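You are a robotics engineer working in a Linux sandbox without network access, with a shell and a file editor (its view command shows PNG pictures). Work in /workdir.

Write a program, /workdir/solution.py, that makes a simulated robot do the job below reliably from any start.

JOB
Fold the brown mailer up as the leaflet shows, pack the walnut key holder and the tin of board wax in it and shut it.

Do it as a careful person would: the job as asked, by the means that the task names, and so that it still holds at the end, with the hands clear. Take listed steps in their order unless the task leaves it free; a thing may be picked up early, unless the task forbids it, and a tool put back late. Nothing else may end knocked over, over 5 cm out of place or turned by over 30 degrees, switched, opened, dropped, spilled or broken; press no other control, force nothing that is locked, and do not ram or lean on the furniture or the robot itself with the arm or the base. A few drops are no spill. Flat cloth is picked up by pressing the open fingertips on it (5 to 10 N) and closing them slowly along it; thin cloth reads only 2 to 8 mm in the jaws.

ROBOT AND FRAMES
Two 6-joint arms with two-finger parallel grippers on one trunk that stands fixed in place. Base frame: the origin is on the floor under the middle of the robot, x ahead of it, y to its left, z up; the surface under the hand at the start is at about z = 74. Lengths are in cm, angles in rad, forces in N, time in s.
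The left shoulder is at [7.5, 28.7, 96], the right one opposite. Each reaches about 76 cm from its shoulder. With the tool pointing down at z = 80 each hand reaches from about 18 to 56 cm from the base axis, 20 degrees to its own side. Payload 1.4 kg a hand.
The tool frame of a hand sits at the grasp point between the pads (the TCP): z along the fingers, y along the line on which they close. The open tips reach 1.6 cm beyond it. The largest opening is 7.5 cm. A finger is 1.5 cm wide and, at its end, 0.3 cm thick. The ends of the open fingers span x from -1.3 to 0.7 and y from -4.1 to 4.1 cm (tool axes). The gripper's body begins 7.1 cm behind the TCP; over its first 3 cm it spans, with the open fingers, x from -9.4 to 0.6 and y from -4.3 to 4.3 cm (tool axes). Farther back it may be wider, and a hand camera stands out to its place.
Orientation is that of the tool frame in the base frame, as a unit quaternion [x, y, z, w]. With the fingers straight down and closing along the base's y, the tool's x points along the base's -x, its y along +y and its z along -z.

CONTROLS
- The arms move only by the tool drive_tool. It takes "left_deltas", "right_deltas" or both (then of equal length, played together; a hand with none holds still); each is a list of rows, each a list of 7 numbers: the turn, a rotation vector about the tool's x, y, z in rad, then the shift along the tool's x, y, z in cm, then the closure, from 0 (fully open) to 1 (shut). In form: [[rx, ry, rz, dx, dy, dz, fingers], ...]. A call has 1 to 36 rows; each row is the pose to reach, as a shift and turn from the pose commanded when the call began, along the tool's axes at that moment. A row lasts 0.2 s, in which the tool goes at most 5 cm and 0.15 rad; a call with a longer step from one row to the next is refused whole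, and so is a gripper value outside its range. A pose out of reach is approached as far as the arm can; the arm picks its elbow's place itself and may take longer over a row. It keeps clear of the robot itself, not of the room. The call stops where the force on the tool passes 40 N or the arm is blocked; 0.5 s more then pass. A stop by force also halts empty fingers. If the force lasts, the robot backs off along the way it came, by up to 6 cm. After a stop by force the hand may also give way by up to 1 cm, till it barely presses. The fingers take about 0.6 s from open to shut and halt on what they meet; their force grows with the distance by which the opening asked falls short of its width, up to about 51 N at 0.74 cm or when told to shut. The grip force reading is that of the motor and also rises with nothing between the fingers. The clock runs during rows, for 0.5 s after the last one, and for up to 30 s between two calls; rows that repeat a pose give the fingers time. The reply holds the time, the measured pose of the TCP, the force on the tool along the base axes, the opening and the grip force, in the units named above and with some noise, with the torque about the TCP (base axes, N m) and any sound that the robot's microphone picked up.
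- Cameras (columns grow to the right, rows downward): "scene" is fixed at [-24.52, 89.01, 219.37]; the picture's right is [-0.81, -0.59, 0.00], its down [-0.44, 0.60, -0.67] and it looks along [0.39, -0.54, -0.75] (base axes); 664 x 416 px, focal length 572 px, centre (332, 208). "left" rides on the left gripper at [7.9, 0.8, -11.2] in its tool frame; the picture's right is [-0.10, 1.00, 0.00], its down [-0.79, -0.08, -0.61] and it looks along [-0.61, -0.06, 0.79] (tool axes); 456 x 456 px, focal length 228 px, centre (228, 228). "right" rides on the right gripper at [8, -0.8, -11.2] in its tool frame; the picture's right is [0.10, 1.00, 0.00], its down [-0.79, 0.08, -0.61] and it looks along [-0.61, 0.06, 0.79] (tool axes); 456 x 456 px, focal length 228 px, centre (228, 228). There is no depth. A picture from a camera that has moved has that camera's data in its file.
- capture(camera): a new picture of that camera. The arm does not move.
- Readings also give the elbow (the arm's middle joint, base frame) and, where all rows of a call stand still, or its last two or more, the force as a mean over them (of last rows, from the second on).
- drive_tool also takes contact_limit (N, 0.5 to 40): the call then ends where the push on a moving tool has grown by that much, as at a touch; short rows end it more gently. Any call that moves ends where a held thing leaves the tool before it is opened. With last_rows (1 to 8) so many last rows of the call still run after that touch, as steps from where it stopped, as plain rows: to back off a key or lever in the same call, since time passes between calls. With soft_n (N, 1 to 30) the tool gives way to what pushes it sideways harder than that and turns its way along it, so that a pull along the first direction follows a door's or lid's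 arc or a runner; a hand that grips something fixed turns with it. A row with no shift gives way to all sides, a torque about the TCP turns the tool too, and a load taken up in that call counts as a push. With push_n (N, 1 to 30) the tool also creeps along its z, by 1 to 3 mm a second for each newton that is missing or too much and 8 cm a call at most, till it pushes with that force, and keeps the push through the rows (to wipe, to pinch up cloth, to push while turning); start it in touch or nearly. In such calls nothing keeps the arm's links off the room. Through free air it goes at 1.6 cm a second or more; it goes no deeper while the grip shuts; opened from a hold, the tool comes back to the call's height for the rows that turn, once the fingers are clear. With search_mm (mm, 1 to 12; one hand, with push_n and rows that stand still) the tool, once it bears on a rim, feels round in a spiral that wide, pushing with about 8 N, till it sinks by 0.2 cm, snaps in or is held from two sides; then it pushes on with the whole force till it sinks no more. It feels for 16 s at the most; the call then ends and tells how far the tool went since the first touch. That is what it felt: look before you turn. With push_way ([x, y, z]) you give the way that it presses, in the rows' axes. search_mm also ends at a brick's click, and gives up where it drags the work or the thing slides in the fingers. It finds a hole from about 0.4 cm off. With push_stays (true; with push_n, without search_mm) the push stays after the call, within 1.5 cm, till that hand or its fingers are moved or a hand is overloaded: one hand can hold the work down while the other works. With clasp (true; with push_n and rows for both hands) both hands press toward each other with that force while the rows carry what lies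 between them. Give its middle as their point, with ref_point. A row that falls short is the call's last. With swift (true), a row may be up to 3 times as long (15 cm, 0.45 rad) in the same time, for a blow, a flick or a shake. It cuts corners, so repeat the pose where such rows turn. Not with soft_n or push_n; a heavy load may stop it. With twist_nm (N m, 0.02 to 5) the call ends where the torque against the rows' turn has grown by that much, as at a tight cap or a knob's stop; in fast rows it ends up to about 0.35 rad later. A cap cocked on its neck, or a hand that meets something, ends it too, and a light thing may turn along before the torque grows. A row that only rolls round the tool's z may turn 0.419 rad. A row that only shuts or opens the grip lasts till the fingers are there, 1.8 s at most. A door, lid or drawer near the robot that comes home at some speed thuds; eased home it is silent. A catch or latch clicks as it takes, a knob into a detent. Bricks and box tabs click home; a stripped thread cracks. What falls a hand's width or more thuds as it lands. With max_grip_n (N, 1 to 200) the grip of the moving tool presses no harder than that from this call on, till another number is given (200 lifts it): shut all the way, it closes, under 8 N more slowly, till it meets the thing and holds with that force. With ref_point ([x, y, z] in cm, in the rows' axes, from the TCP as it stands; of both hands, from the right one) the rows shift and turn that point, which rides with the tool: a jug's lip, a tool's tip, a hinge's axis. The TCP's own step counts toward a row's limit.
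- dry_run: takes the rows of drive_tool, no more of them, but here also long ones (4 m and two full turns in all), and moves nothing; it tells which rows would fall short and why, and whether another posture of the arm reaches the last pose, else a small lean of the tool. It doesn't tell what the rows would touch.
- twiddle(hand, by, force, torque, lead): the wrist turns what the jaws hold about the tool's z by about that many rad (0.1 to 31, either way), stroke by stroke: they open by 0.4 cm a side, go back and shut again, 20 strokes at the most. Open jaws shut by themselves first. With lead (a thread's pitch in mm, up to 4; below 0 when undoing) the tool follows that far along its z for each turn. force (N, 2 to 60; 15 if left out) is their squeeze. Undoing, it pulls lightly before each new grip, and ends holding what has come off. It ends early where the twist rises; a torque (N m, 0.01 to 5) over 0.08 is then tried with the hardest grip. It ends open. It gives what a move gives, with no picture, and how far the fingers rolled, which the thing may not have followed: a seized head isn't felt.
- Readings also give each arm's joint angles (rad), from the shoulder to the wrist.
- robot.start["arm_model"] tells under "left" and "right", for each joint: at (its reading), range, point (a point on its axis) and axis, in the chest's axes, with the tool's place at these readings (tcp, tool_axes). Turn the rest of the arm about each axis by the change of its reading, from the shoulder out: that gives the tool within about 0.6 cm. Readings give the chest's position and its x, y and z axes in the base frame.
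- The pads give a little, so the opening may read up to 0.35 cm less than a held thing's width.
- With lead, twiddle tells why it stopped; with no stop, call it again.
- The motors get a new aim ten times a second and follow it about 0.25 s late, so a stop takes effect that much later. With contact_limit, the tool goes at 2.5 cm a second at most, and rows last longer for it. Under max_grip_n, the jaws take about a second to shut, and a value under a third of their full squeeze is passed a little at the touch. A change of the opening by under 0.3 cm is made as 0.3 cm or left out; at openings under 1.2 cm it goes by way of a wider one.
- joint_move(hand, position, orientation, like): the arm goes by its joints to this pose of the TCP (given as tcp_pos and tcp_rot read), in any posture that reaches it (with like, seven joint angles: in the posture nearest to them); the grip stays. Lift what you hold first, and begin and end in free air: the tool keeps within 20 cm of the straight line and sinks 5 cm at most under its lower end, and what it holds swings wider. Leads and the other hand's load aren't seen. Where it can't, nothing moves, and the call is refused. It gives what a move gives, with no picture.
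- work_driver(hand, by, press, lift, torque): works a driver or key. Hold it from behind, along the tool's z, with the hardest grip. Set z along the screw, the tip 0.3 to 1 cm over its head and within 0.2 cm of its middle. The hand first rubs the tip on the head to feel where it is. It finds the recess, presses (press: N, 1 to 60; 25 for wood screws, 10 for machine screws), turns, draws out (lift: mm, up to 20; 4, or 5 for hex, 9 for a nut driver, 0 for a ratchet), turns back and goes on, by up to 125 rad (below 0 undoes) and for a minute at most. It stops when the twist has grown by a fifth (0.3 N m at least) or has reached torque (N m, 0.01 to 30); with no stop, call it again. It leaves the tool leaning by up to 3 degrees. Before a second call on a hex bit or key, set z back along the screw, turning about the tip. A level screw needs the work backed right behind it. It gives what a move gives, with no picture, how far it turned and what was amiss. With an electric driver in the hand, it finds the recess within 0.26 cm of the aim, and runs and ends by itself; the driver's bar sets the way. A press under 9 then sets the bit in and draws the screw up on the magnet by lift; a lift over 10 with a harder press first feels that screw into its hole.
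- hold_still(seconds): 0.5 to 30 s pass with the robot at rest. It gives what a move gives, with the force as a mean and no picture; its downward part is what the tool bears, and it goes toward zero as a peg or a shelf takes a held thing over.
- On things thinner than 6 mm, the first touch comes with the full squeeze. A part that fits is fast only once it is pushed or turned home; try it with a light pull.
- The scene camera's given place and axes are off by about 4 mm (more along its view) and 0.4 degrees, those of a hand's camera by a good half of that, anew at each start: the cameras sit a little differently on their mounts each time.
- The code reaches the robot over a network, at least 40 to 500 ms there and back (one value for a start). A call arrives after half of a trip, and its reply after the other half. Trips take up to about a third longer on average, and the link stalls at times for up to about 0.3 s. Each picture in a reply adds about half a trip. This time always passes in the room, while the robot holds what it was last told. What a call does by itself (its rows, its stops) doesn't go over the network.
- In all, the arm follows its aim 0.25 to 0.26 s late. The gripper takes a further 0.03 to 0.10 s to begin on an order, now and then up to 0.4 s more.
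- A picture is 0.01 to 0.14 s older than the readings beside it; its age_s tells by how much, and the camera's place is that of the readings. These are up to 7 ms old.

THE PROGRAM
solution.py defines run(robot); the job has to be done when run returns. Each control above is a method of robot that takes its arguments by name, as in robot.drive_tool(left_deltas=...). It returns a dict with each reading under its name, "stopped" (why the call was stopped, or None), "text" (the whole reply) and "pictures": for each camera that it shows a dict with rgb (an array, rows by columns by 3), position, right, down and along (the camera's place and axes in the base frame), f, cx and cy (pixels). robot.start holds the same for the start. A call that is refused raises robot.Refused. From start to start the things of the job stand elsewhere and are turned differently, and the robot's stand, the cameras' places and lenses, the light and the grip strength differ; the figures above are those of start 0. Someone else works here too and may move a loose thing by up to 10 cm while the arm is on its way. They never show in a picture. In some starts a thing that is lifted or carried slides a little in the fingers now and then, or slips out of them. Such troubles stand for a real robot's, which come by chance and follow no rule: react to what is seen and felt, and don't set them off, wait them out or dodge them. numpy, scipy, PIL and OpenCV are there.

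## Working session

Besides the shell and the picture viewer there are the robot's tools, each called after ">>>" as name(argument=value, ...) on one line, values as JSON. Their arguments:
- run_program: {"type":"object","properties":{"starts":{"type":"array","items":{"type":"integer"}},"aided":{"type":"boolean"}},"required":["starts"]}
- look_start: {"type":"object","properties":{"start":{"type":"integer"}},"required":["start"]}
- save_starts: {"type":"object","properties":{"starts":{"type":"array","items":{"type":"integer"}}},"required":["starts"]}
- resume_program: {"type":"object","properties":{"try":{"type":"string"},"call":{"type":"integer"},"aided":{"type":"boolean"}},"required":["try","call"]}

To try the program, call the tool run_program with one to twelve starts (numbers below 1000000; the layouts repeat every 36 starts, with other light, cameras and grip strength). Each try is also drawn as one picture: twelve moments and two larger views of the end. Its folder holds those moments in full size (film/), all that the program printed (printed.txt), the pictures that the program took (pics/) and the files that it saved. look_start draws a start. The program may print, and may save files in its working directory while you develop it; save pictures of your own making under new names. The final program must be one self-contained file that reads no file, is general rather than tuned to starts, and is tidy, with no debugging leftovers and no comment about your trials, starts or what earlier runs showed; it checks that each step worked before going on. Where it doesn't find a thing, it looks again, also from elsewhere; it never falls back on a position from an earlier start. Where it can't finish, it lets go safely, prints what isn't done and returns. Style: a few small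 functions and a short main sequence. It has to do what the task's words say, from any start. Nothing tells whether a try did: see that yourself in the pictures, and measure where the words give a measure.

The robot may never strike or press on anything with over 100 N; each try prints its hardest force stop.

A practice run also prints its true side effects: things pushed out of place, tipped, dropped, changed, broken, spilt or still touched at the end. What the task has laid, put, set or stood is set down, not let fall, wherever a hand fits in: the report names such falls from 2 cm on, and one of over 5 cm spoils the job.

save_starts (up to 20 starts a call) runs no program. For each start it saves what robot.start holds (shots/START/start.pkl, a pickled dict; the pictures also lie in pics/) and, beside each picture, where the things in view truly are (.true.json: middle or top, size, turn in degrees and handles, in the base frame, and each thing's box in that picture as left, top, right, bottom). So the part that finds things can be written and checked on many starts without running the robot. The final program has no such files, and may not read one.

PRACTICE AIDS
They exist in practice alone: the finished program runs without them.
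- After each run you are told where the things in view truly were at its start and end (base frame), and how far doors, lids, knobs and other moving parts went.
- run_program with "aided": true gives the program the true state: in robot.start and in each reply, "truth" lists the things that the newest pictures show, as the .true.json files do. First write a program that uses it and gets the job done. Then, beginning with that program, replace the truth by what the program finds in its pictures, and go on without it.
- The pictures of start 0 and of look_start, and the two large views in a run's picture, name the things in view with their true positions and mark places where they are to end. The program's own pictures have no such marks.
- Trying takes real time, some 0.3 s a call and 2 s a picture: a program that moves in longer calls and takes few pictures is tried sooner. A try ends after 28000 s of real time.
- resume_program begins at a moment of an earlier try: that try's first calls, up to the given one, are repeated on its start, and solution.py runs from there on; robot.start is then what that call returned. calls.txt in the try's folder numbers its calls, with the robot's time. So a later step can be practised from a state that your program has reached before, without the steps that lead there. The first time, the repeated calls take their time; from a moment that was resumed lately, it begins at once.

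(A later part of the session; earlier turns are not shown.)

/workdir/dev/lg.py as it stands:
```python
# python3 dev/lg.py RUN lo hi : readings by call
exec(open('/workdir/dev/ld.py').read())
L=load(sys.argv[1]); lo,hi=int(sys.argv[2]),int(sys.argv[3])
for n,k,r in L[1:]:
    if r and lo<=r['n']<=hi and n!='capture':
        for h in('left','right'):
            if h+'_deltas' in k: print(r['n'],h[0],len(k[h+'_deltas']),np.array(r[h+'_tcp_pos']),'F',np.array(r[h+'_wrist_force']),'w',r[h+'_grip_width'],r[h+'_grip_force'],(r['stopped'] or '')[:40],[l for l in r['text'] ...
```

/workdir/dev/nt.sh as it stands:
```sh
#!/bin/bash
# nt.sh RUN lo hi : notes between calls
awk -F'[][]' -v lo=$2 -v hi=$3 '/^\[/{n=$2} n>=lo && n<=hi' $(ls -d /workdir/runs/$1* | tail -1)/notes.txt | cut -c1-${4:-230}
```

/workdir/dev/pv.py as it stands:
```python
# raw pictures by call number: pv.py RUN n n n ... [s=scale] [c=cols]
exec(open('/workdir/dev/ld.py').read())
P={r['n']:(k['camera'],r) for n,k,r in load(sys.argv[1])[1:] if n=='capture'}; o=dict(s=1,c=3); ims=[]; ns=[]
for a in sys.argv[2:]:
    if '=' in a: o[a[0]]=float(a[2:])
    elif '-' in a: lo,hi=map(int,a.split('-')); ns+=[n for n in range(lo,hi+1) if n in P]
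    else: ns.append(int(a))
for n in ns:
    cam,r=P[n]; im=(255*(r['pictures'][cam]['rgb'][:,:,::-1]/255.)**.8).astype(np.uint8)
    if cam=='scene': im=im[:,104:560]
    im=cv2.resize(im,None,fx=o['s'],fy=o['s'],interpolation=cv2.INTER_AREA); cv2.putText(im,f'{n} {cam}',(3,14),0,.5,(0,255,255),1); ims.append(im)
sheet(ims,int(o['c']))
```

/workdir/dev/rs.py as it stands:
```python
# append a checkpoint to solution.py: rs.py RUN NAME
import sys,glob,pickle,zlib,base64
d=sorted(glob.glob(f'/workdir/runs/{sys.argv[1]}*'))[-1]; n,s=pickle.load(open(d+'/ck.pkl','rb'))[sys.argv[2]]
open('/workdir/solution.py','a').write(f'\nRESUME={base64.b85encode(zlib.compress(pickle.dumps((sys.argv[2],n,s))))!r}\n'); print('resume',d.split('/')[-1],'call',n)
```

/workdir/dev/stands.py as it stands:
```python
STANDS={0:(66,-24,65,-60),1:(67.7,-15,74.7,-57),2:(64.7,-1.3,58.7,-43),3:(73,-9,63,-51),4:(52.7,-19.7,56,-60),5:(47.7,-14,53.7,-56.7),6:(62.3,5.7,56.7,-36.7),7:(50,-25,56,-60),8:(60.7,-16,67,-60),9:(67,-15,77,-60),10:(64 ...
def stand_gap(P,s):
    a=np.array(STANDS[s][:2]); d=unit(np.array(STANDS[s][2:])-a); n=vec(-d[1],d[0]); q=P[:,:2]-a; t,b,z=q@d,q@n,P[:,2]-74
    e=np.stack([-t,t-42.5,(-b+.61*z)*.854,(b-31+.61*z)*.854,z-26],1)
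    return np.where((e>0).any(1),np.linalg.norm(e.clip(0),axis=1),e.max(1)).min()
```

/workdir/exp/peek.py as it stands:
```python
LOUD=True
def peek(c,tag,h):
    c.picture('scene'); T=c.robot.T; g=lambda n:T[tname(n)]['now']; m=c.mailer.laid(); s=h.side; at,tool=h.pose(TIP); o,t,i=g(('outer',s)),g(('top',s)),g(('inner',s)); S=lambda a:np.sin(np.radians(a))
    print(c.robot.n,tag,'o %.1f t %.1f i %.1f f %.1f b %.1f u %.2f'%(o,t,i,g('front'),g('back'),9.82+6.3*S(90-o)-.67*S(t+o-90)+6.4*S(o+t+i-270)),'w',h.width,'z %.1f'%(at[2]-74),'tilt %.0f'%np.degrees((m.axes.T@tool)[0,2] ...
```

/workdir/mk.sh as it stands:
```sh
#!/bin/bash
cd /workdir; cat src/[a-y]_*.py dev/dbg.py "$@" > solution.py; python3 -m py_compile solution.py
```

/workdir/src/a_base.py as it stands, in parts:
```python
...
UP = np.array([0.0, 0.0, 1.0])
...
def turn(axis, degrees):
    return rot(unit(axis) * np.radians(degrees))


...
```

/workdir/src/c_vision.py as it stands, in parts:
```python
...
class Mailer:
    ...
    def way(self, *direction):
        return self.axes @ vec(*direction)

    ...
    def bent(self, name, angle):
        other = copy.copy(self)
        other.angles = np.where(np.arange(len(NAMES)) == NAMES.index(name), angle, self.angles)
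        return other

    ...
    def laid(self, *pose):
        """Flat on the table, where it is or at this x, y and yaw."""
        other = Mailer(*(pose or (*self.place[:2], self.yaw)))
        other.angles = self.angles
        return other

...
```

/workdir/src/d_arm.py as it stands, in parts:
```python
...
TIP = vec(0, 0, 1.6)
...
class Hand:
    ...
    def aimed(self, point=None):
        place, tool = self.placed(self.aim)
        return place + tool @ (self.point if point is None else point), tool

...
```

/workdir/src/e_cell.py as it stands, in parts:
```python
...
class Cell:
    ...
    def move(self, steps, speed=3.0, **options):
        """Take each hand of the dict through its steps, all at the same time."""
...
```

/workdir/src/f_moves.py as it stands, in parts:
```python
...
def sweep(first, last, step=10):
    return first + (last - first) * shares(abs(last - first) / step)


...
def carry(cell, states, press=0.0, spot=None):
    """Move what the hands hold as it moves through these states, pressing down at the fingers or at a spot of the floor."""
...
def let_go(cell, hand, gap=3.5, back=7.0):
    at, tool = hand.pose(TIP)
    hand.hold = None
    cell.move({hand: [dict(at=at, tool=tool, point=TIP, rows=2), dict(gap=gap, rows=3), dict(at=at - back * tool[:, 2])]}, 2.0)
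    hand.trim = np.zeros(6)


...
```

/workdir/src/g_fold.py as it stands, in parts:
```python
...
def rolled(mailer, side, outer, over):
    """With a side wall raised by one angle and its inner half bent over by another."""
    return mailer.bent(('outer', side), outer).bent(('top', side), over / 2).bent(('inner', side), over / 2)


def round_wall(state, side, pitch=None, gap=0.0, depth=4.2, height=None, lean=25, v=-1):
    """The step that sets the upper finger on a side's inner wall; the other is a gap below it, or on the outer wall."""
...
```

```bash
cd /workdir; for r in 056 057 058 059; do echo == $r; grep -v "^ *$" runs/${r}_start9/printed.txt | sed -E 's/(front|back|lid|[RL]fe|[RL]be)=/\1/g' | cut -c1-150 | tail -12; done; sed -n '/^def work\|^def exp\|^def trial/,$p' runs/057_start9/solution.py | grep -v RESUME | tail -16 | cut -c1-200
```

```text
== 056
196 90 [90, 67, 22] w 6.6 tip [-8.19 -0.08  4.53] F [ 3.02  0.57 -6.71] [42.4, 1.3, 74.1] -84.0
198 150 [89, 76, 90] w 3.43 tip [-8.51 -1.23  1.58] F [-0.65 -0.56 -3.08] [42.4, 1.4, 74.1] -84.0
200 low [89, 75, 93] w 2.96 tip [-8.37 -1.72  0.31] F [-1.35 -0.64 -0.95] [42.7, 1.6, 74.1] -86.0
202 relaxed [89, 74, 92] w 2.99 tip [-8.4  -1.71  0.34] F [-0.74  0.4   1.15] [42.7, 1.6, 74.2] -86.0
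204 shut [90, 68, 112] w 0.88 tip [-9.11 -1.38  0.36] F [-0.83  0.03  1.63] [42.8, 1.9, 74.1] -87.0
206 pressed [90, 69, 112] w 0.88 tip [-9.11 -1.24  0.4 ] F [-0.76 -0.09 -7.76] [42.8, 2.0, 74.1] -87.0
208 free [88, 63, 64] w 3.98 tip [-9.13 -5.1   8.67] F [-0.28  0.19 -0.13] [42.8, 2.0, 74.2] -87.0
[208] == roll_l: [42.6  2.6  0.3] -88 t0 true [42.8  2.   0.2] -87 t0 q[131   7] front88/83 back92/91 Rfe77/77 Rbe88/89 Lfe76/89 Lbe83/89 Lo=16/88 Lt=
== 057
196 90 [90, 68, 21] w 6.6 tip [-8.33  0.01  4.53] F [ 3.89  0.83 -7.55] [42.4, 1.4, 74.1] -85.0
198 150 [90, 88, 75] w 3.47 tip [-8.39 -1.22  1.61] F [-0.75 -0.35 -3.88] [42.4, 1.4, 74.1] -85.0
201 low [89, 86, 71] w 2.99 tip [-7.91 -0.7   1.86] F [-1.38 -1.07  1.64] [43.0, 1.8, 74.1] -88.0
203 shut [90, 69, 111] w 0.85 tip [-9.08 -0.65  1.91] F [ 0.4   1.64 -4.28] [43.0, 1.9, 74.1] -88.0
205 grip 12 [90, 69, 111] w 0.88 tip [-9.08 -0.65  1.9 ] F [ 0.33  1.44 -3.82] [43.0, 1.9, 74.1] -88.0
207 grip 6 [90, 69, 111] w 0.92 tip [-9.09 -0.64  1.9 ] F [ 0.33  1.41 -3.74] [43.0, 1.9, 74.1] -88.0
209 grip 4 [90, 69, 111] w 0.92 tip [-9.09 -0.64  1.9 ] F [ 0.33  1.41 -3.74] [43.0, 1.9, 74.1] -88.0
211 pressed [90, 70, 110] w 0.95 tip [-8.98 -0.57  1.77] F [ -0.19   0.35 -15.94] [43.0, 1.9, 74.1] -88.0
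213 grip 3 [90, 71, 109] w 0.99 tip [-9.02 -0.84  1.19] F [ -0.72  -0.56 -13.19] [43.0, 1.9, 74.1] -88.0
215 full [90, 72, 108] w 0.88 tip [-9.14 -0.9   1.12] F [-1.   -1.23  3.39] [43.0, 1.9, 74.1] -88.0
217 free [90, 72, 107] w 3.98 tip [-9.64 -4.77  9.14] F [ 0.02 -0.62  1.73] [43.0, 1.9, 74.1] -88.0
[217] == roll_l: [42.6  2.6  0.3] -88 t0 true [43.   1.9  0.1] -88 t0 q[131   7] front88/84 back92/91 Rfe77/77 Rbe88/88 Lfe76/90 Lbe83/90 Lo=16/90 Lt=
== 058
[219] looked: [42.6  2.3  0.3] -88 t0 true [43.   1.9  0.1] -88 t0 q[201  24] front88/84 back92/91 Rfe77/77 Rbe88/88 Lfe76/90 Lbe83/90 Lo=90/90 Lt=90/
222 4 [90, 78, 101] [84.3 91.2] w 0.0 tip [-8.01 -1.73  6.28] F [ 1.3   1.83 -4.21]
   SOUND 223 heard: click, click
224 8 [90, 80, 99] [84.3 91.2] w 0.0 tip [-8.   -1.66  6.31] F [ 1.28  1.7  -8.48]
226 14 [90, 80, 99] [84.3 91.2] w 0.0 tip [-7.88 -1.75  6.36] F [  0.42   1.39 -14.09]
228 22 [90, 95, 99] [88.1 91.2] w 0.0 tip [-7.97 -1.83  6.12] F [  0.18   1.06 -21.59]
230 free [90, 94, 86] [88.1 91.2] w 0.0 tip [-8.05 -0.96 12.03] F [-0.86 -0.29  1.64]
[230] == seat_l: [42.6  2.3  0.3] -88 t0 true [42.8  2.3  0.1] -87 t0 q[201  24] front88/88 back92/91 Rfe77/77 Rbe88/88 Lfe76/90 Lbe83/90 Lo=90/90 Lt=
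== 059
196 90 [90, 86, 13] w 6.6 tip [-8.21  2.24  3.91] F [ 2.    1.13 -4.97] [43.2, 2.2, 74.1] -90.0
198 150 [90, 98, 13] w 3.23 tip [-8.23  1.34  1.69] F [-1.26 -0.44 -2.32] [43.1, 2.2, 74.1] -89.0
200 low [90, 98, 13] w 2.92 tip [-8.36  1.57  1.5 ] F [-0.82 -0.1   0.87] [43.2, 2.2, 74.1] -89.0
202 shut [90, 69, 13] w 0.85 tip [-9.37  1.79  1.58] F [-0.34  0.05  0.94] [43.3, 2.1, 74.1] -90.0
204 grip 3 [90, 69, 13] w 0.92 tip [-9.31  1.76  1.58] F [-0.14  1.03 -0.33] [43.3, 2.1, 74.1] -90.0
206 pressed 8 [90, 80, 13] w 0.95 tip [-9.22  1.91  1.35] F [  0.88   4.88 -13.57] [43.3, 2.1, 74.1] -90.0
208 pressed 16 [90, 81, 13] w 0.95 tip [-9.17  1.95  1.33] F [  0.89   4.69 -21.27] [43.3, 2.1, 74.1] -90.0
STUCK stopped in row 6 (left hand): the arm was blocked; the commanded pose is now the measured one ['roll_l:1169', 'move:560']
[212] end: [42.6  2.6  0.3] -88 t0 true [43.6  2.1  0.3] -89 t1 q[131   7] front88/88 back92/91 Rfe77/77 Rbe88/87 Lfe76/90 Lbe83/90 Lo=16/90 Lt=10/84 
```

```bash
cd /workdir; cat > exp/k11.py <<'E'
def work(c):
    cell=c; hand=c.left; side=-1; c.clicked=False
    c.mailer = rolled(c.mailer.laid(), side, 80, 44); peek(c,'stood',hand)
    carry(cell, [cell.mailer.bent('back', 87)], 5, (0, 5.9)); peek(c,'87',hand)
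    flat=c.mailer.laid()
    roll=lambda a,**k: dict(round_wall(rolled(flat, side, 90, a), side, depth=np.interp(a, (55, 90, 150), (3.7, 3.9, 4.8)), height=np.interp(a, (55, 90, 150), (2.2, 2, 1.6))),
                    push=-np.interp(a, (40, 90), (0, 4)) * UP, rows=2)
    p=round_wall(flat.bent(('outer',side),90).bent(('top',side),85).bent(('inner',side),40),side,depth=2.3,height=2.2)
    c.move({hand:[roll(a) for a in sweep(45,95)]+[dict(p,push=-4*UP,rows=5),dict(push=-14*UP,rows=5)]+[roll(a) for a in sweep(120,150)]},1.5); peek(c,'150',hand)
    low = [dict(round_wall(flat, side, 89), at=flat.at((10.05 - max(gap, 1) / 2) * side, -1, 2.2), gap=gap, rows=4) for gap in (3, 1.4)]
    c.move({hand:low[:1]},1.5); peek(c,'gap 3',hand)
    c.move({hand:low[1:]},1.5); peek(c,'gap 1.4',hand)
    at,tool=hand.aimed(TIP); corner=at+4*UP
    for a in (4,7,10,13,7,2):
        spin=turn(flat.way(0,-side,0),a)
        c.move({hand:[dict(at=corner+spin@(at-corner),tool=spin@tool,rows=4,push=-5*UP)]}); peek(c,f'tilt {a}',hand)
        if c.clicked: break
E
./mk.sh exp/peek.py exp/k11.py; python3 dev/rs.py 077_start21 stood@281
```

```text
resume 077_start21 call 281
```

>>> resume_program(try="077_start21", call=281, aided=true)

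```text
start 21: the program ran to its end; ended at 561 s after 18 calls; force stops 0; side effects: order box right back ear is still touched; order box left side is still touched; order box left inner is still touched; picture: runs/088_start21/film.png
truly, at the start (base frame, cm): brown mailer middle [45.2, 4.4, 74.1], turned 102.0 degrees; walnut key holder middle [40.9, 31.3, 74.9], turned -176.0 degrees; brown mailer inside top [44.8, 4.4, 74.3], turned 102.0 degrees; tin of board wax middle [48.1, -31.6, 74.9], turned -64.0 degrees; brown mailer right back ear middle [34.0, 14.5, 74.1], turned to 0.0 degrees (shut 90.0, open 0.0); brown mailer right wall top middle [41.8, 20.6, 74.1], turned to 0.0 degrees (shut 90.0, open 0.0); brown mailer right inner wall middle [41.1, 24.0, 74.1], turned to 0.0 degrees (shut 90.0, open 0.0); brown mailer right outer wall middle [42.5, 17.2, 74.1], turned to -0.0 degrees (shut 90.0, open 0.0); brown mailer right lid wing middle [25.3, 11.6, 74.1], turned to 0.0 degrees (shut 90.0, open 0.0); brown mailer right front ear middle [51.5, 18.1, 74.1], turned to -0.0 degrees (shut 90.0, open 0.0); brown mailer back wall middle [36.3, 2.6, 74.1], turned to -0.0 degrees (shut 90.0, open 0.0); brown mailer lid middle [27.6, 0.8, 74.1], turned to -0.0 degrees (shut 90.0, open 0.0); brown mailer front wall middle [54.0, 6.3, 74.1], turned to 0.0 degrees (shut 90.0, open 0.0); brown mailer tuck flap middle [19.2, -0.9, 74.1], turned to -0.0 degrees (shut 90.0, open 0.0); brown mailer left back ear middle [38.9, -9.2, 74.1], turned to 0.0 degrees (shut 90.0, open 0.0); brown mailer left lid wing middle [29.7, -10.0, 74.1], turned to 0.0 degrees (shut 90.0, open 0.0)
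truly, at the end (base frame, cm): brown mailer middle [40.3, 8.1, 74.1], turned -89.0 degrees; walnut key holder middle [34.5, 46.1, 74.9], turned 179.0 degrees; tin of board wax middle [48.1, -31.6, 74.9], turned -64.0 degrees; brown mailer left front ear middle [36.6, 17.5, 77.3], turned to 90.0 degrees (shut 90.0, open 0.0); brown mailer right back ear middle [43.9, -1.3, 77.3], turned to 89.7 degrees (shut 90.0, open 0.0); brown mailer left outer wall middle [40.1, 17.9, 77.3], turned to 90.4 degrees (shut 90.0, open 0.0); brown mailer left inner wall middle [40.1, 17.3, 77.5], turned to 100.8 degrees (shut 90.0, open 0.0); brown mailer left wall top middle [40.1, 17.5, 80.5], turned to 79.5 degrees (shut 90.0, open 0.0); brown mailer left back ear middle [43.5, 17.7, 77.3], turned to 90.0 degrees (shut 90.0, open 0.0); brown mailer right front ear middle [37.0, -1.9, 77.3], turned to 81.2 degrees (shut 90.0, open 0.0); brown mailer right outer wall middle [40.6, -4.9, 74.2], turned to 0.5 degrees (shut 90.0, open 0.0); brown mailer right wall top middle [40.7, -8.4, 74.2], turned to 0.0 degrees (shut 90.0, open 0.0); brown mailer right lid wing middle [47.1, -2.8, 86.2], turned to 0.1 degrees (shut 90.0, open 0.0); brown mailer back wall middle [46.4, 8.2, 77.3], turned to 87.2 degrees (shut 90.0, open 0.0); brown mailer front wall middle [34.2, 8.0, 77.3], turned to 86.0 degrees (shut 90.0, open 0.0); brown mailer right inner wall middle [40.7, -11.8, 74.2], turned to 0.0 degrees (shut 90.0, open 0.0)
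truly, parts that move: brown mailer right back ear turns from 90 (shut) to 0 (open) degrees: 0 at the start, 0 to 95.3 on the way, 89.7 at the end; brown mailer right wall top turns from 90 (shut) to 0 (open) degrees: 0 at the start, 0 to 0 on the way, 0 at the end; brown mailer right inner wall turns from 90 (shut) to 0 (open) degrees: 0 at the start, 0 to 0 on the way, 0 at the end; brown mailer right outer wall turns from 90 (shut) to 0 (open) degrees: -0 at the start, -0 to 0.8 on the way, 0.5 at the end; brown mailer right lid wing turns from 90 (shut) to 0 (open) degrees: 0 at the start, 0 to 0.1 on the way, 0.1 at the end; brown mailer right front ear turns from 90 (shut) to 0 (open) degrees: -0 at the start, -0 to 81.4 on the way, 81.2 at the end; brown mailer back wall turns from 90 (shut) to 0 (open) degrees: -0 at the start, -0 to 87.4 on the way, 87.2 at the end; brown mailer lid turns from 90 (shut) to 0 (open) degrees: -0 at the start, -0 to -0 on the way, -0 at the end
282 stood o 88.1 t 6.6 i 5.8 f 84.5 b 80.8 u 8.81 w 7.3 z 7.5 tilt -46 
284 87 o 88.3 t 6.3 i 5.6 f 84.5 b 87.1 u 8.82 w 7.3 z 7.5 tilt -46 
286 150 o 89.0 t 97.8 i 61.9 f 86.0 b 87.2 u 6.94 w 3.36 z 1.8 tilt -13 
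288 gap 3 o 88.9 t 97.5 i 58.8 f 86.0 b 87.2 u 6.59 w 2.98 z 2.3 tilt -3 
291 gap 1.4 o 89.8 t 69.7 i 108.5 f 86.0 b 87.4 u 8.99 w 1.41 z 2.4 tilt -2 
293 tilt 4 o 89.8 t 69.5 i 108.6 f 86.0 b 87.2 u 8.98 w 1.41 z 1.5 tilt 1 
295 tilt 7 o 89.8 t 76.6 i 103.6 f 86.0 b 87.2 u 9.19 w 1.47 z 1.4 tilt 4 
297 tilt 10 o 90.4 t 77.9 i 102.4 f 86.0 b 87.2 u 9.20 w 1.31 z 1.4 tilt 5 
   SOUND 298 heard: click, click
299 tilt 13 o 90.4 t 79.5 i 100.8 f 86.0 b 87.2 u 9.19 w 1.38 z 1.4 tilt 7 CLICK
DONE
```

```bash
cd /workdir; cat > exp/k12.py <<'E'
def work(c):
    cell=c; hand=c.left; side=-1; c.clicked=False
    c.mailer = rolled(c.mailer.laid(), side, 80, 44)
    carry(cell, [cell.mailer.bent('back', 87)], 5, (0, 5.9))
    flat=c.mailer.laid()
    roll=lambda a,**k: dict(round_wall(rolled(flat, side, 90, a), side, depth=np.interp(a, (55, 90, 150), (3.7, 3.9, 4.8)), height=np.interp(a, (55, 90, 150), (2.2, 2, 1.6))),
                    push=-np.interp(a, (40, 90), (0, 4)) * UP, rows=2)
    p=round_wall(flat.bent(('outer',side),90).bent(('top',side),85).bent(('inner',side),40),side,depth=2.3,height=2.2)
    c.move({hand:[roll(a) for a in sweep(45,95)]+[dict(p,push=-4*UP,rows=5),dict(push=-14*UP,rows=5)]+[roll(a) for a in sweep(120,150)]},1.5); peek(c,'150',hand)
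    low = [dict(round_wall(flat, side, 89), at=flat.at((10.05 - max(gap, 1) / 2) * side, -1, 2), gap=gap, rows=4) for gap in (3, 0)]
    c.move({hand:low},1.5); peek(c,'shut',hand)
    c.move({hand:[dict(rows=4)]},max_grip_n=3); peek(c,'grip 3',hand)
    c.move({hand:[dict(push=-19*UP,rows=5),dict(push=-19*UP,rows=3)]}); peek(c,'press',hand)
    let_go(c,hand,4,9); peek(c,'free',hand)
E
./mk.sh exp/peek.py exp/k12.py; python3 dev/rs.py 077_start21 stood@281
```

```text
resume 077_start21 call 281
```

>>> resume_program(try="077_start21", call=281, aided=true)

```text
start 21: the program ran to its end; ended at 556 s after 11 calls; force stops 0; side effects: order box right back ear is still touched; picture: runs/089_start21/film.png
truly, at the start (base frame, cm): brown mailer middle [45.2, 4.4, 74.1], turned 102.0 degrees; walnut key holder middle [40.9, 31.3, 74.9], turned -176.0 degrees; brown mailer inside top [44.8, 4.4, 74.3], turned 102.0 degrees; tin of board wax middle [48.1, -31.6, 74.9], turned -64.0 degrees; brown mailer right back ear middle [34.0, 14.5, 74.1], turned to 0.0 degrees (shut 90.0, open 0.0); brown mailer right wall top middle [41.8, 20.6, 74.1], turned to 0.0 degrees (shut 90.0, open 0.0); brown mailer right inner wall middle [41.1, 24.0, 74.1], turned to 0.0 degrees (shut 90.0, open 0.0); brown mailer right outer wall middle [42.5, 17.2, 74.1], turned to -0.0 degrees (shut 90.0, open 0.0); brown mailer right lid wing middle [25.3, 11.6, 74.1], turned to 0.0 degrees (shut 90.0, open 0.0); brown mailer right front ear middle [51.5, 18.1, 74.1], turned to -0.0 degrees (shut 90.0, open 0.0); brown mailer back wall middle [36.3, 2.6, 74.1], turned to -0.0 degrees (shut 90.0, open 0.0); brown mailer lid middle [27.6, 0.8, 74.1], turned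 to -0.0 degrees (shut 90.0, open 0.0); brown mailer front wall middle [54.0, 6.3, 74.1], turned to 0.0 degrees (shut 90.0, open 0.0); brown mailer tuck flap middle [19.2, -0.9, 74.1], turned to -0.0 degrees (shut 90.0, open 0.0); brown mailer left back ear middle [38.9, -9.2, 74.1], turned to 0.0 degrees (shut 90.0, open 0.0); brown mailer left lid wing middle [29.7, -10.0, 74.1], turned to 0.0 degrees (shut 90.0, open 0.0)
truly, at the end (base frame, cm): brown mailer middle [40.1, 7.9, 74.2], turned -87.0 degrees; walnut key holder middle [34.5, 46.1, 74.9], turned 179.0 degrees; tin of board wax middle [48.1, -31.6, 74.9], turned -64.0 degrees; brown mailer right back ear middle [43.9, -1.3, 77.3], turned to 91.0 degrees (shut 90.0, open 0.0); brown mailer right front ear middle [37.1, -2.1, 77.3], turned to 81.2 degrees (shut 90.0, open 0.0); brown mailer right outer wall middle [40.7, -5.0, 74.2], turned to 0.4 degrees (shut 90.0, open 0.0); brown mailer left wall top middle [39.7, 17.5, 80.5], turned to 80.9 degrees (shut 90.0, open 0.0); brown mailer left front ear middle [36.3, 17.3, 77.3], turned to 89.5 degrees (shut 90.0, open 0.0); brown mailer right wall top middle [40.8, -8.5, 74.2], turned to 0.0 degrees (shut 90.0, open 0.0); brown mailer left inner wall middle [39.7, 17.1, 77.5], turned to 98.3 degrees (shut 90.0, open 0.0); brown mailer left outer wall middle [39.6, 17.8, 77.3], turned to 89.6 degrees (shut 90.0, open 0.0); brown mailer right lid wing middle [47.2, -2.8, 86.2], turned to 0.1 degrees (shut 90.0, open 0.0); brown mailer back wall middle [46.1, 8.2, 77.3], turned to 87.3 degrees (shut 90.0, open 0.0); brown mailer left back ear middle [43.1, 17.6, 77.3], turned to 89.5 degrees (shut 90.0, open 0.0); brown mailer left lid wing middle [46.3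, 19.3, 86.2], turned to -2.8 degrees (shut 90.0, open 0.0); brown mailer right inner wall middle [41.0, -12.0, 74.2], turned to 0.0 degrees (shut 90.0, open 0.0)
truly, parts that move: brown mailer right back ear turns from 90 (shut) to 0 (open) degrees: 0 at the start, 0 to 95.3 on the way, 91 at the end; brown mailer right wall top turns from 90 (shut) to 0 (open) degrees: 0 at the start, 0 to 0 on the way, 0 at the end; brown mailer right inner wall turns from 90 (shut) to 0 (open) degrees: 0 at the start, 0 to 0 on the way, 0 at the end; brown mailer right outer wall turns from 90 (shut) to 0 (open) degrees: -0 at the start, -0 to 0.8 on the way, 0.4 at the end; brown mailer right lid wing turns from 90 (shut) to 0 (open) degrees: 0 at the start, 0 to 0.1 on the way, 0.1 at the end; brown mailer right front ear turns from 90 (shut) to 0 (open) degrees: -0 at the start, -0 to 81.4 on the way, 81.2 at the end; brown mailer back wall turns from 90 (shut) to 0 (open) degrees: -0 at the start, -0 to 87.4 on the way, 87.3 at the end; brown mailer lid turns from 90 (shut) to 0 (open) degrees: -0 at the start, -0 to -0 on the way, -0 at the end
284 150 o 89.0 t 97.9 i 60.2 f 85.9 b 87.4 u 6.77 w 3.46 z 1.8 tilt -13 
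286 shut o 89.9 t 71.6 i 108.6 f 86.0 b 87.3 u 9.21 w 0.9 z 2.3 tilt -1 
288 grip 3 o 89.9 t 72.3 i 107.8 f 86.0 b 87.3 u 9.19 w 0.99 z 2.3 tilt -1 
   SOUND 289 heard: click, click
290 press o 89.7 t 80.8 i 99.5 f 87.2 b 87.3 u 9.19 w 1.06 z 1.2 tilt -2 CLICK
292 free o 89.6 t 80.9 i 98.3 f 87.2 b 87.3 u 9.07 w 4.03 z 9.2 tilt -2 CLICK
DONE
```

```bash
cd /workdir; dev/nt.sh 077_start33 200 236 200; python3 dev/lg.py 077_start33 214 229 | cut -c1-150; python3 dev/pv.py 077_start33 219-235 s=0.8 c=4
```

```text
[204] == turn_ears_in_r: [40.4  8.1  0.2] -90 t0 true [40.5  7.6  0.1] -91 t0 q[486  12] back=68/68 Rfe=75/78 Rbe=78/82 Lfe=79/79 Lbe=81/81
[220] tilted: [41.1  8.2  1.8] -92 t10 true [41.1  7.5  1.7] -93 t9 q[154   7] front=85/85 Rfe=75/78 Lfe=79/79 Lbe=81/81
[224] raised: [41.1  8.3  0.3] -92 t1 true [41.1  7.6  0.3] -93 t1 q[111  27] front=85/85 Rfe=75/78 Lfe=79/79 Lbe=81/82 Lt=6/13 | tip [-20.4  -1.8   3.4] F [ 2.  2. -0.] w 0.0
[228] TROUBLE stopped in row 24 (left hand): the force on the tool passed its limit at 43 N (the readings are from after the stop); the commanded pose is now the me ['fold_side:1323', 'roll_side:1274'
[236] == fold_side_l: [39.3  6.6  0.1] -81 t0 true [39.4  5.9  0.1] -82 t0 q[396  37] front=85/85 back=79/91 Rfe=75/78 Rbe=88/82 Lfe=79/81 Lbe=81/81 Lo=50/50 Lt=22/33 Li=13/1
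214 r 3 [42.3  -1.96 77.83] F [-0.1  0.5  9. ] w 0.21 59.3  []
217 l 18 [36.01 37.91 82.  ] F [-1.8 -0.9  1.2] w 0.0 40.6  []
218 r 6 [42.48 -2.87 77.79] F [1.8 1.9 4.5] w 0.2 59.2  []
221 l 12 [39.26 29.75 79.09] F [-0.7  0.2 -0.9] w 0.0 40.7  []
222 r 6 [42.36 -2.12 77.91] F [-1.9 -2.4 11.2] w 0.21 58.9  []
225 r 6 [43.27 -2.64 78.7 ] F [-1.9 -0.2  4.6] w 0.21 58.8  []
226 l 14 [39.57 19.7  82.01] F [ 0.3  2.4 -1.7] w 7.28 0.0  []
227 r 5 [42.34 -2.31 77.96] F [-1.1 -1.2  8.4] w 0.21 59.2  []
228 l 32 [41.77 15.62 82.42] F [0.8 0.  3.6] w 3.0 0.7 stopped in row 24 (left hand): the force []
229 r 4 [43.41 -3.67 78.35] F [ 0.9 -5.4  4.2] w 0.22 58.9  []
```

View /workdir/view/a.png

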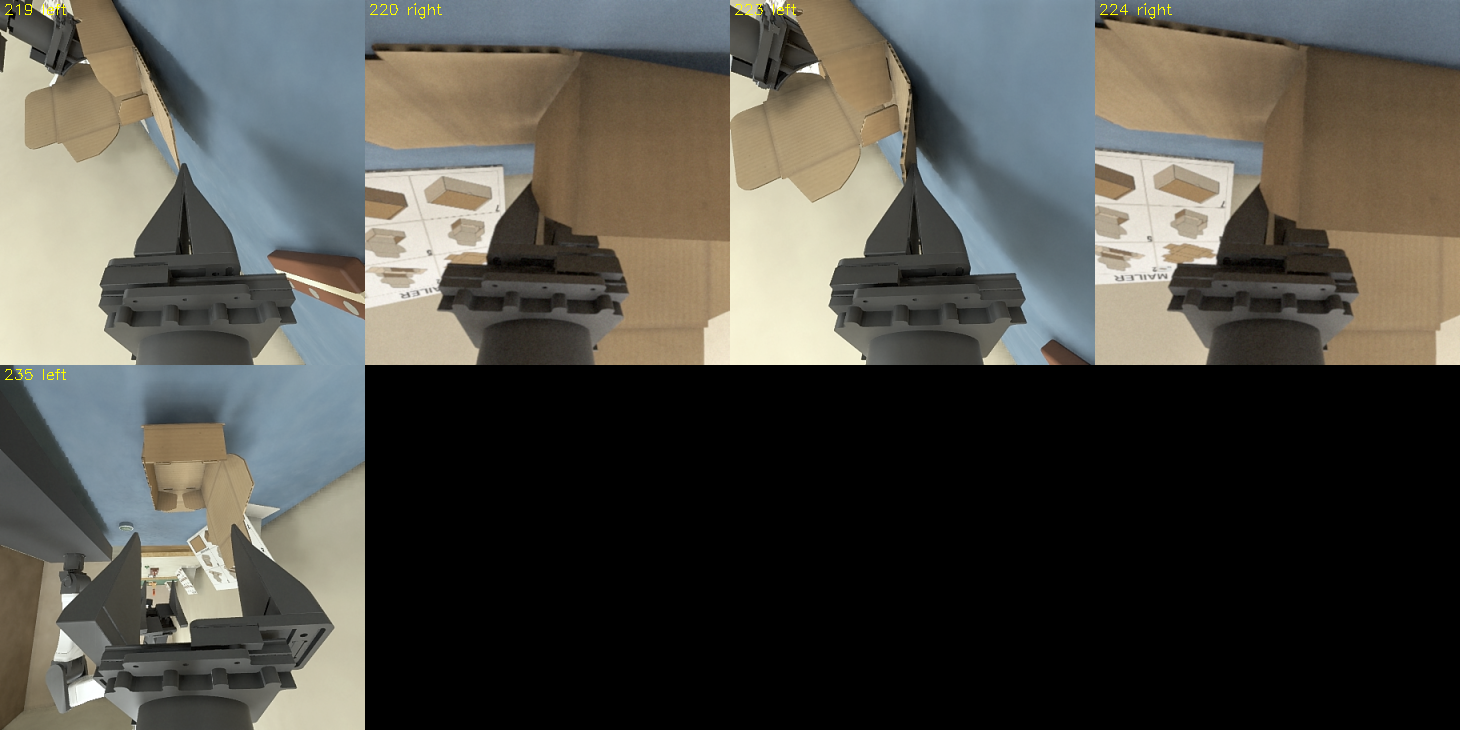

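```bash
cd /workdir; python3 dev/lg.py 077_start21 76 104 | cut -c1-110; dev/nt.sh 077_start21 75 106 150; cat dev/dry.py | head -70
```

```text
76 r 9 [ 37.67 -10.54  98.77] F [2.6 0.2 0.4] w 7.46 0.1  []
77 l 10 [33.79  5.24 78.86] F [-1.7  2.1  0.6] w 6.98 0.1  []
80 l 5 [33.63  5.25 76.58] F [ 0.2 -0.1  1. ] w 6.98 0.1  []
81 l 3 [33.62  5.39 76.29] F [0.5 0.9 0.9] w 6.98 0.1  []
82 l 3 [33.65  5.43 76.29] F [-2.1  1.1  0.3] w 6.98 0.0  []
83 l 8 [33.52  5.42 75.66] F [-2.6  0.6 25.2] w 6.98 0.1  []
84 l 4 [33.76  5.59 75.63] F [-2.2 -1.2 25.4] w 6.3 12.1  []
85 l 8 [33.93  5.68 75.97] F [-2.5  0.1 25.4] w 6.27 10.5  []
86 l 14 [34.89  6.54 77.06] F [-4.5  0.2 24.6] w 5.92 7.9  []
87 l 8 [32.93  4.34 82.4 ] F [ 1.1 -0.8  0.2] w 7.49 0.1  []
90 l 15 [30.84  3.44 78.92] F [ 3.  -2.8 -1.3] w 4.0 0.1  []
91 l 12 [31.21  3.98 85.65] F [ 0.1 -0.1 -1.6] w 4.0 0.0  []
92 l 12 [40.57 27.56 97.04] F [ 0.9 -0.6 -0.7] w 7.49 0.0  []
92 r 12 [ 37.71 -10.77  98.74] F [1.2 1.4 0.4] w 7.46 0.1  []
96 r 3 [ 37.69 -10.75  98.72] F [2.  0.4 0.6] w 7.46 0.1  []
97 l 16 [31.4   3.03 78.18] F [-2.1  2.4  1.1] w 4.0 0.1  []
98 r 11 [47.48  1.59 77.71] F [-2.3 -0.9  0.8] w 4.45 0.1  []
99 r 10 [47.48  1.98 75.57] F [-3.7 -3.4 20.2] w 4.45 0.0  []
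102 l 4 [31.94  3.4  77.21] F [-0.9 -0.3  0.8] w 4.0 0.0  []
103 l 3 [31.71  3.6  76.87] F [ 0.1 -1.2  1. ] w 4.0 0.1  []
104 l 3 [31.67  3.51 76.85] F [0.4 0.3 1.4] w 4.0 0.1  []
[75] slid: [43.6  8.1  0.2] -52 t0 true [43.6  8.1  0.2] -52 t0 q[429  10] 
[89] pinch: [43.7  8.   0.2] -52 t0 true [43.7  8.2  0.2] -52 t0 q[329   8] 
[90] TROUBLE left hand out of reach, approached as far as the arm can: row 7 (row 7: the arm would meet the other arm; short by 0.3 cm and 0.122 rad) 
[95] == fold_front_l: [43.7  8.1  0.1] -52 t0 true [43.7  8.2  0.2] -52 t0 q[579   4] 
[105] under: [43.7  8.4  0.2] -52 t0 true [43.7  8.2  0.1] -52 t0 q[311  43]  | tip [ -2.8 -10.1   1.3] F [ 3.  3. -7.] w 4.0
# kinematic dry run of solution.py: python3 dev/dry.py START
import sys,pickle,json,glob,os,traceback,numpy as np
from scipy.spatial.transform import Rotation
s=sys.argv[1]; G={}
exec(compile(open('/workdir/solution.py').read(),'solution.py','exec'),G); exec(open('/workdir/dev/hull.py').read(),G)
st=pickle.load(open(f'/workdir/shots/{s}/start.pkl','rb'))
st['truth']=[t for f in glob.glob(f'/workdir/shots/{s}/pics/*.true.json') for t in json.load(open(f))['things']]
coll=G['coll']; C=G['Cell']; TIP=G['TIP']; clock=[0,0]; seen=set()
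def move(c,steps,speed=3.0,**k):
    plans={}
    for h,way in steps.items():
        A=[]; cmd=h.command; h.command=lambda q,p,A=A,cmd=cmd:(A.append((q,h.gap,cmd(q,p))),A[-1][2])[1]
        try: rows=h.plan(way,speed)
        finally: del h.command
        h.deltas(rows); plans[h]=A
    st=[f for f in traceback.extract_stack() if f.filename=='solution.py' and f.name not in('run','<dictcomp>','work','attempt')]
    W={}; n=max(map(len,plans.values())); clock[0]+=.9+.2*n; pts=G['cloud'](c.mailer) if c.mailer else None
    def keep(k,v,t=''):
        if v<W.get(k,(99,))[0]: W[k]=(v,t)
    for i in range(n):
        Q={h:(plans[h][min(i,len(plans[h])-1)] if h in plans else (h.aim,h.gap,getattr(h,'cq',h.aim))) for h in c.hands.values()}
        S={h:coll.spheres(h,*Q[h][:2]) for h in Q}; SC={h:coll.spheres(h,Q[h][2],Q[h][1]) for h in Q}; keep('arms',min(coll.arm_gap(*S.values()),coll.arm_gap(*SC.values()))-1)
        for h in Q:
            at,R=h.placed(Q[h][0]); at=at+R@TIP; N=h.name[0]
            if h in plans and i%2==0: keep(N+' stand',stand_gap(hand_pts(at,R,Q[h][1],S[h]),int(s)%36))
            if h in plans: keep(N+' body',min(coll.body_gap(S[h]),coll.body_gap(SC[h]))-1); keep(N+' table',G['table_gap'](h,at,R,Q[h][1])-1); keep(N+' joint',G['margin'](h,Q[h][0])*10); keep(N+' cjoint',G['margin'](h,Q[h][2])*10+.5)
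            if pts is not None and not any(f.name=='carry' for f in st):
                g,t=G['card_gap'](c.mailer,h,at,R,max(Q[h][1],.3),pts=pts)
                if h in plans and not(t.startswith('tip') and g>-.7): keep(N+' card',g,t)
    bad={k:v for k,v in W.items() if v[0]<.7}
    key=tuple(f.lineno for f in st)
    if bad and key not in seen: seen.add(key); print('   !!',', '.join(f'{k} {v:.1f} {t}' for k,(v,t) in bad.items()),' '.join(f'{f.name}:{f.lineno}' for f in st))
    for h in plans:
        c.clicked|=any(f.name=='seat_side' for f in st); h.cq=plans[h][-1][2]; h.joints=h.aim-(h.true_joints(h.aim)-h.aim); h.sent_joints=h.joints; h.width=(.7 if st[-1].name=='fold_wing' else c.wares[h].width if h.gap==0 and any(f.name in('pick','convey') for f in st) else max(h.gap,.27)) if k.get('max_grip_n',200)>20 else 6.3
class Fake: Refused=type('R',(Exception,),{}); start=st
exec(open('/workdir/dev/stands.py').read()); unit,vec=G['unit'],G['vec']
def hand_pts(at,R,gap,S):
    V=np.array([(x,s*(t+gap/2),z) for x,t,z in G['_F'][0]+G['_F'][1] for s in(1,-1)]+G['_B'][0]+G['_B'][1]+[(8.7+a,b,-12.2+d) for a in(-2.2,2.2) for b in(-3,3) for d in(-2.2,2.2)])
    W=S[0][-5:]; r=S[1][-5:,None]; return np.vstack([(V-TIP)@R.T+at,W+r*(1,0,0),W+r*(0,-1,0),W+r*(.7,-.7,0)])
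T={t['name']:t for t in st['truth']}
def look(c,*a,**k):
    clock[1]+=2; f=sys._getframe(1)
    if f.f_code.co_name=='push_over': c.mailer=c.mailer.bent(f.f_locals['panel'],f.f_locals['sprung'])
    return []
def search(c,views):
    c.mailer=G['true_mailer'](T)
    for it in c.wares.values(): t=[t for n,t in T.items() if it.name in n][0]; it.place=vec(*t['centre'][:2],74); it.yaw=t['yaw']
def tm(s,views,blank):
    P=G['TOP_VIEW']; a,b,c,d=STANDS[int(sys.argv[1])%36]; v=G['View'](st['pictures']['scene']); bare=v.sample(v.tan,v.project(P)[0])<.2; s.edge=min((17,22,27,32),key=lambda e:abs(e-P[0,np.argmax(bare.mean(0)>.2),0]))
    s.room=np.min([np.linalg.norm(P[...,:2]-p,axis=2) for p in np.linspace((a,b),(c,d),30)],0)
class V: camera='left'; locate=lambda s:(0,0,0)
C.look=look; C.search=search; C.move=move; C.fit=lambda *a,**k:100; C.find_fingertips=lambda *a:0; C.picture=lambda *a:clock.__setitem__(1,clock[1]+1) or V()
def note(c,tag,h=None): m=c.mailer; tag.startswith('==') and print(tag,m.place.round(1),round(m.yaw))
C.note=note; G['TableMap'].__init__=tm; G['Item'].spotted=lambda s,v:True; G['Log'].save=lambda s:0; G['DRY']=True; _t=C.told; C.told=lambda c,w,i=None:i or _t(c,w)
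G['run'](Fake()); print('dry time %.0f s, %d pictures'%tuple(clock))
```

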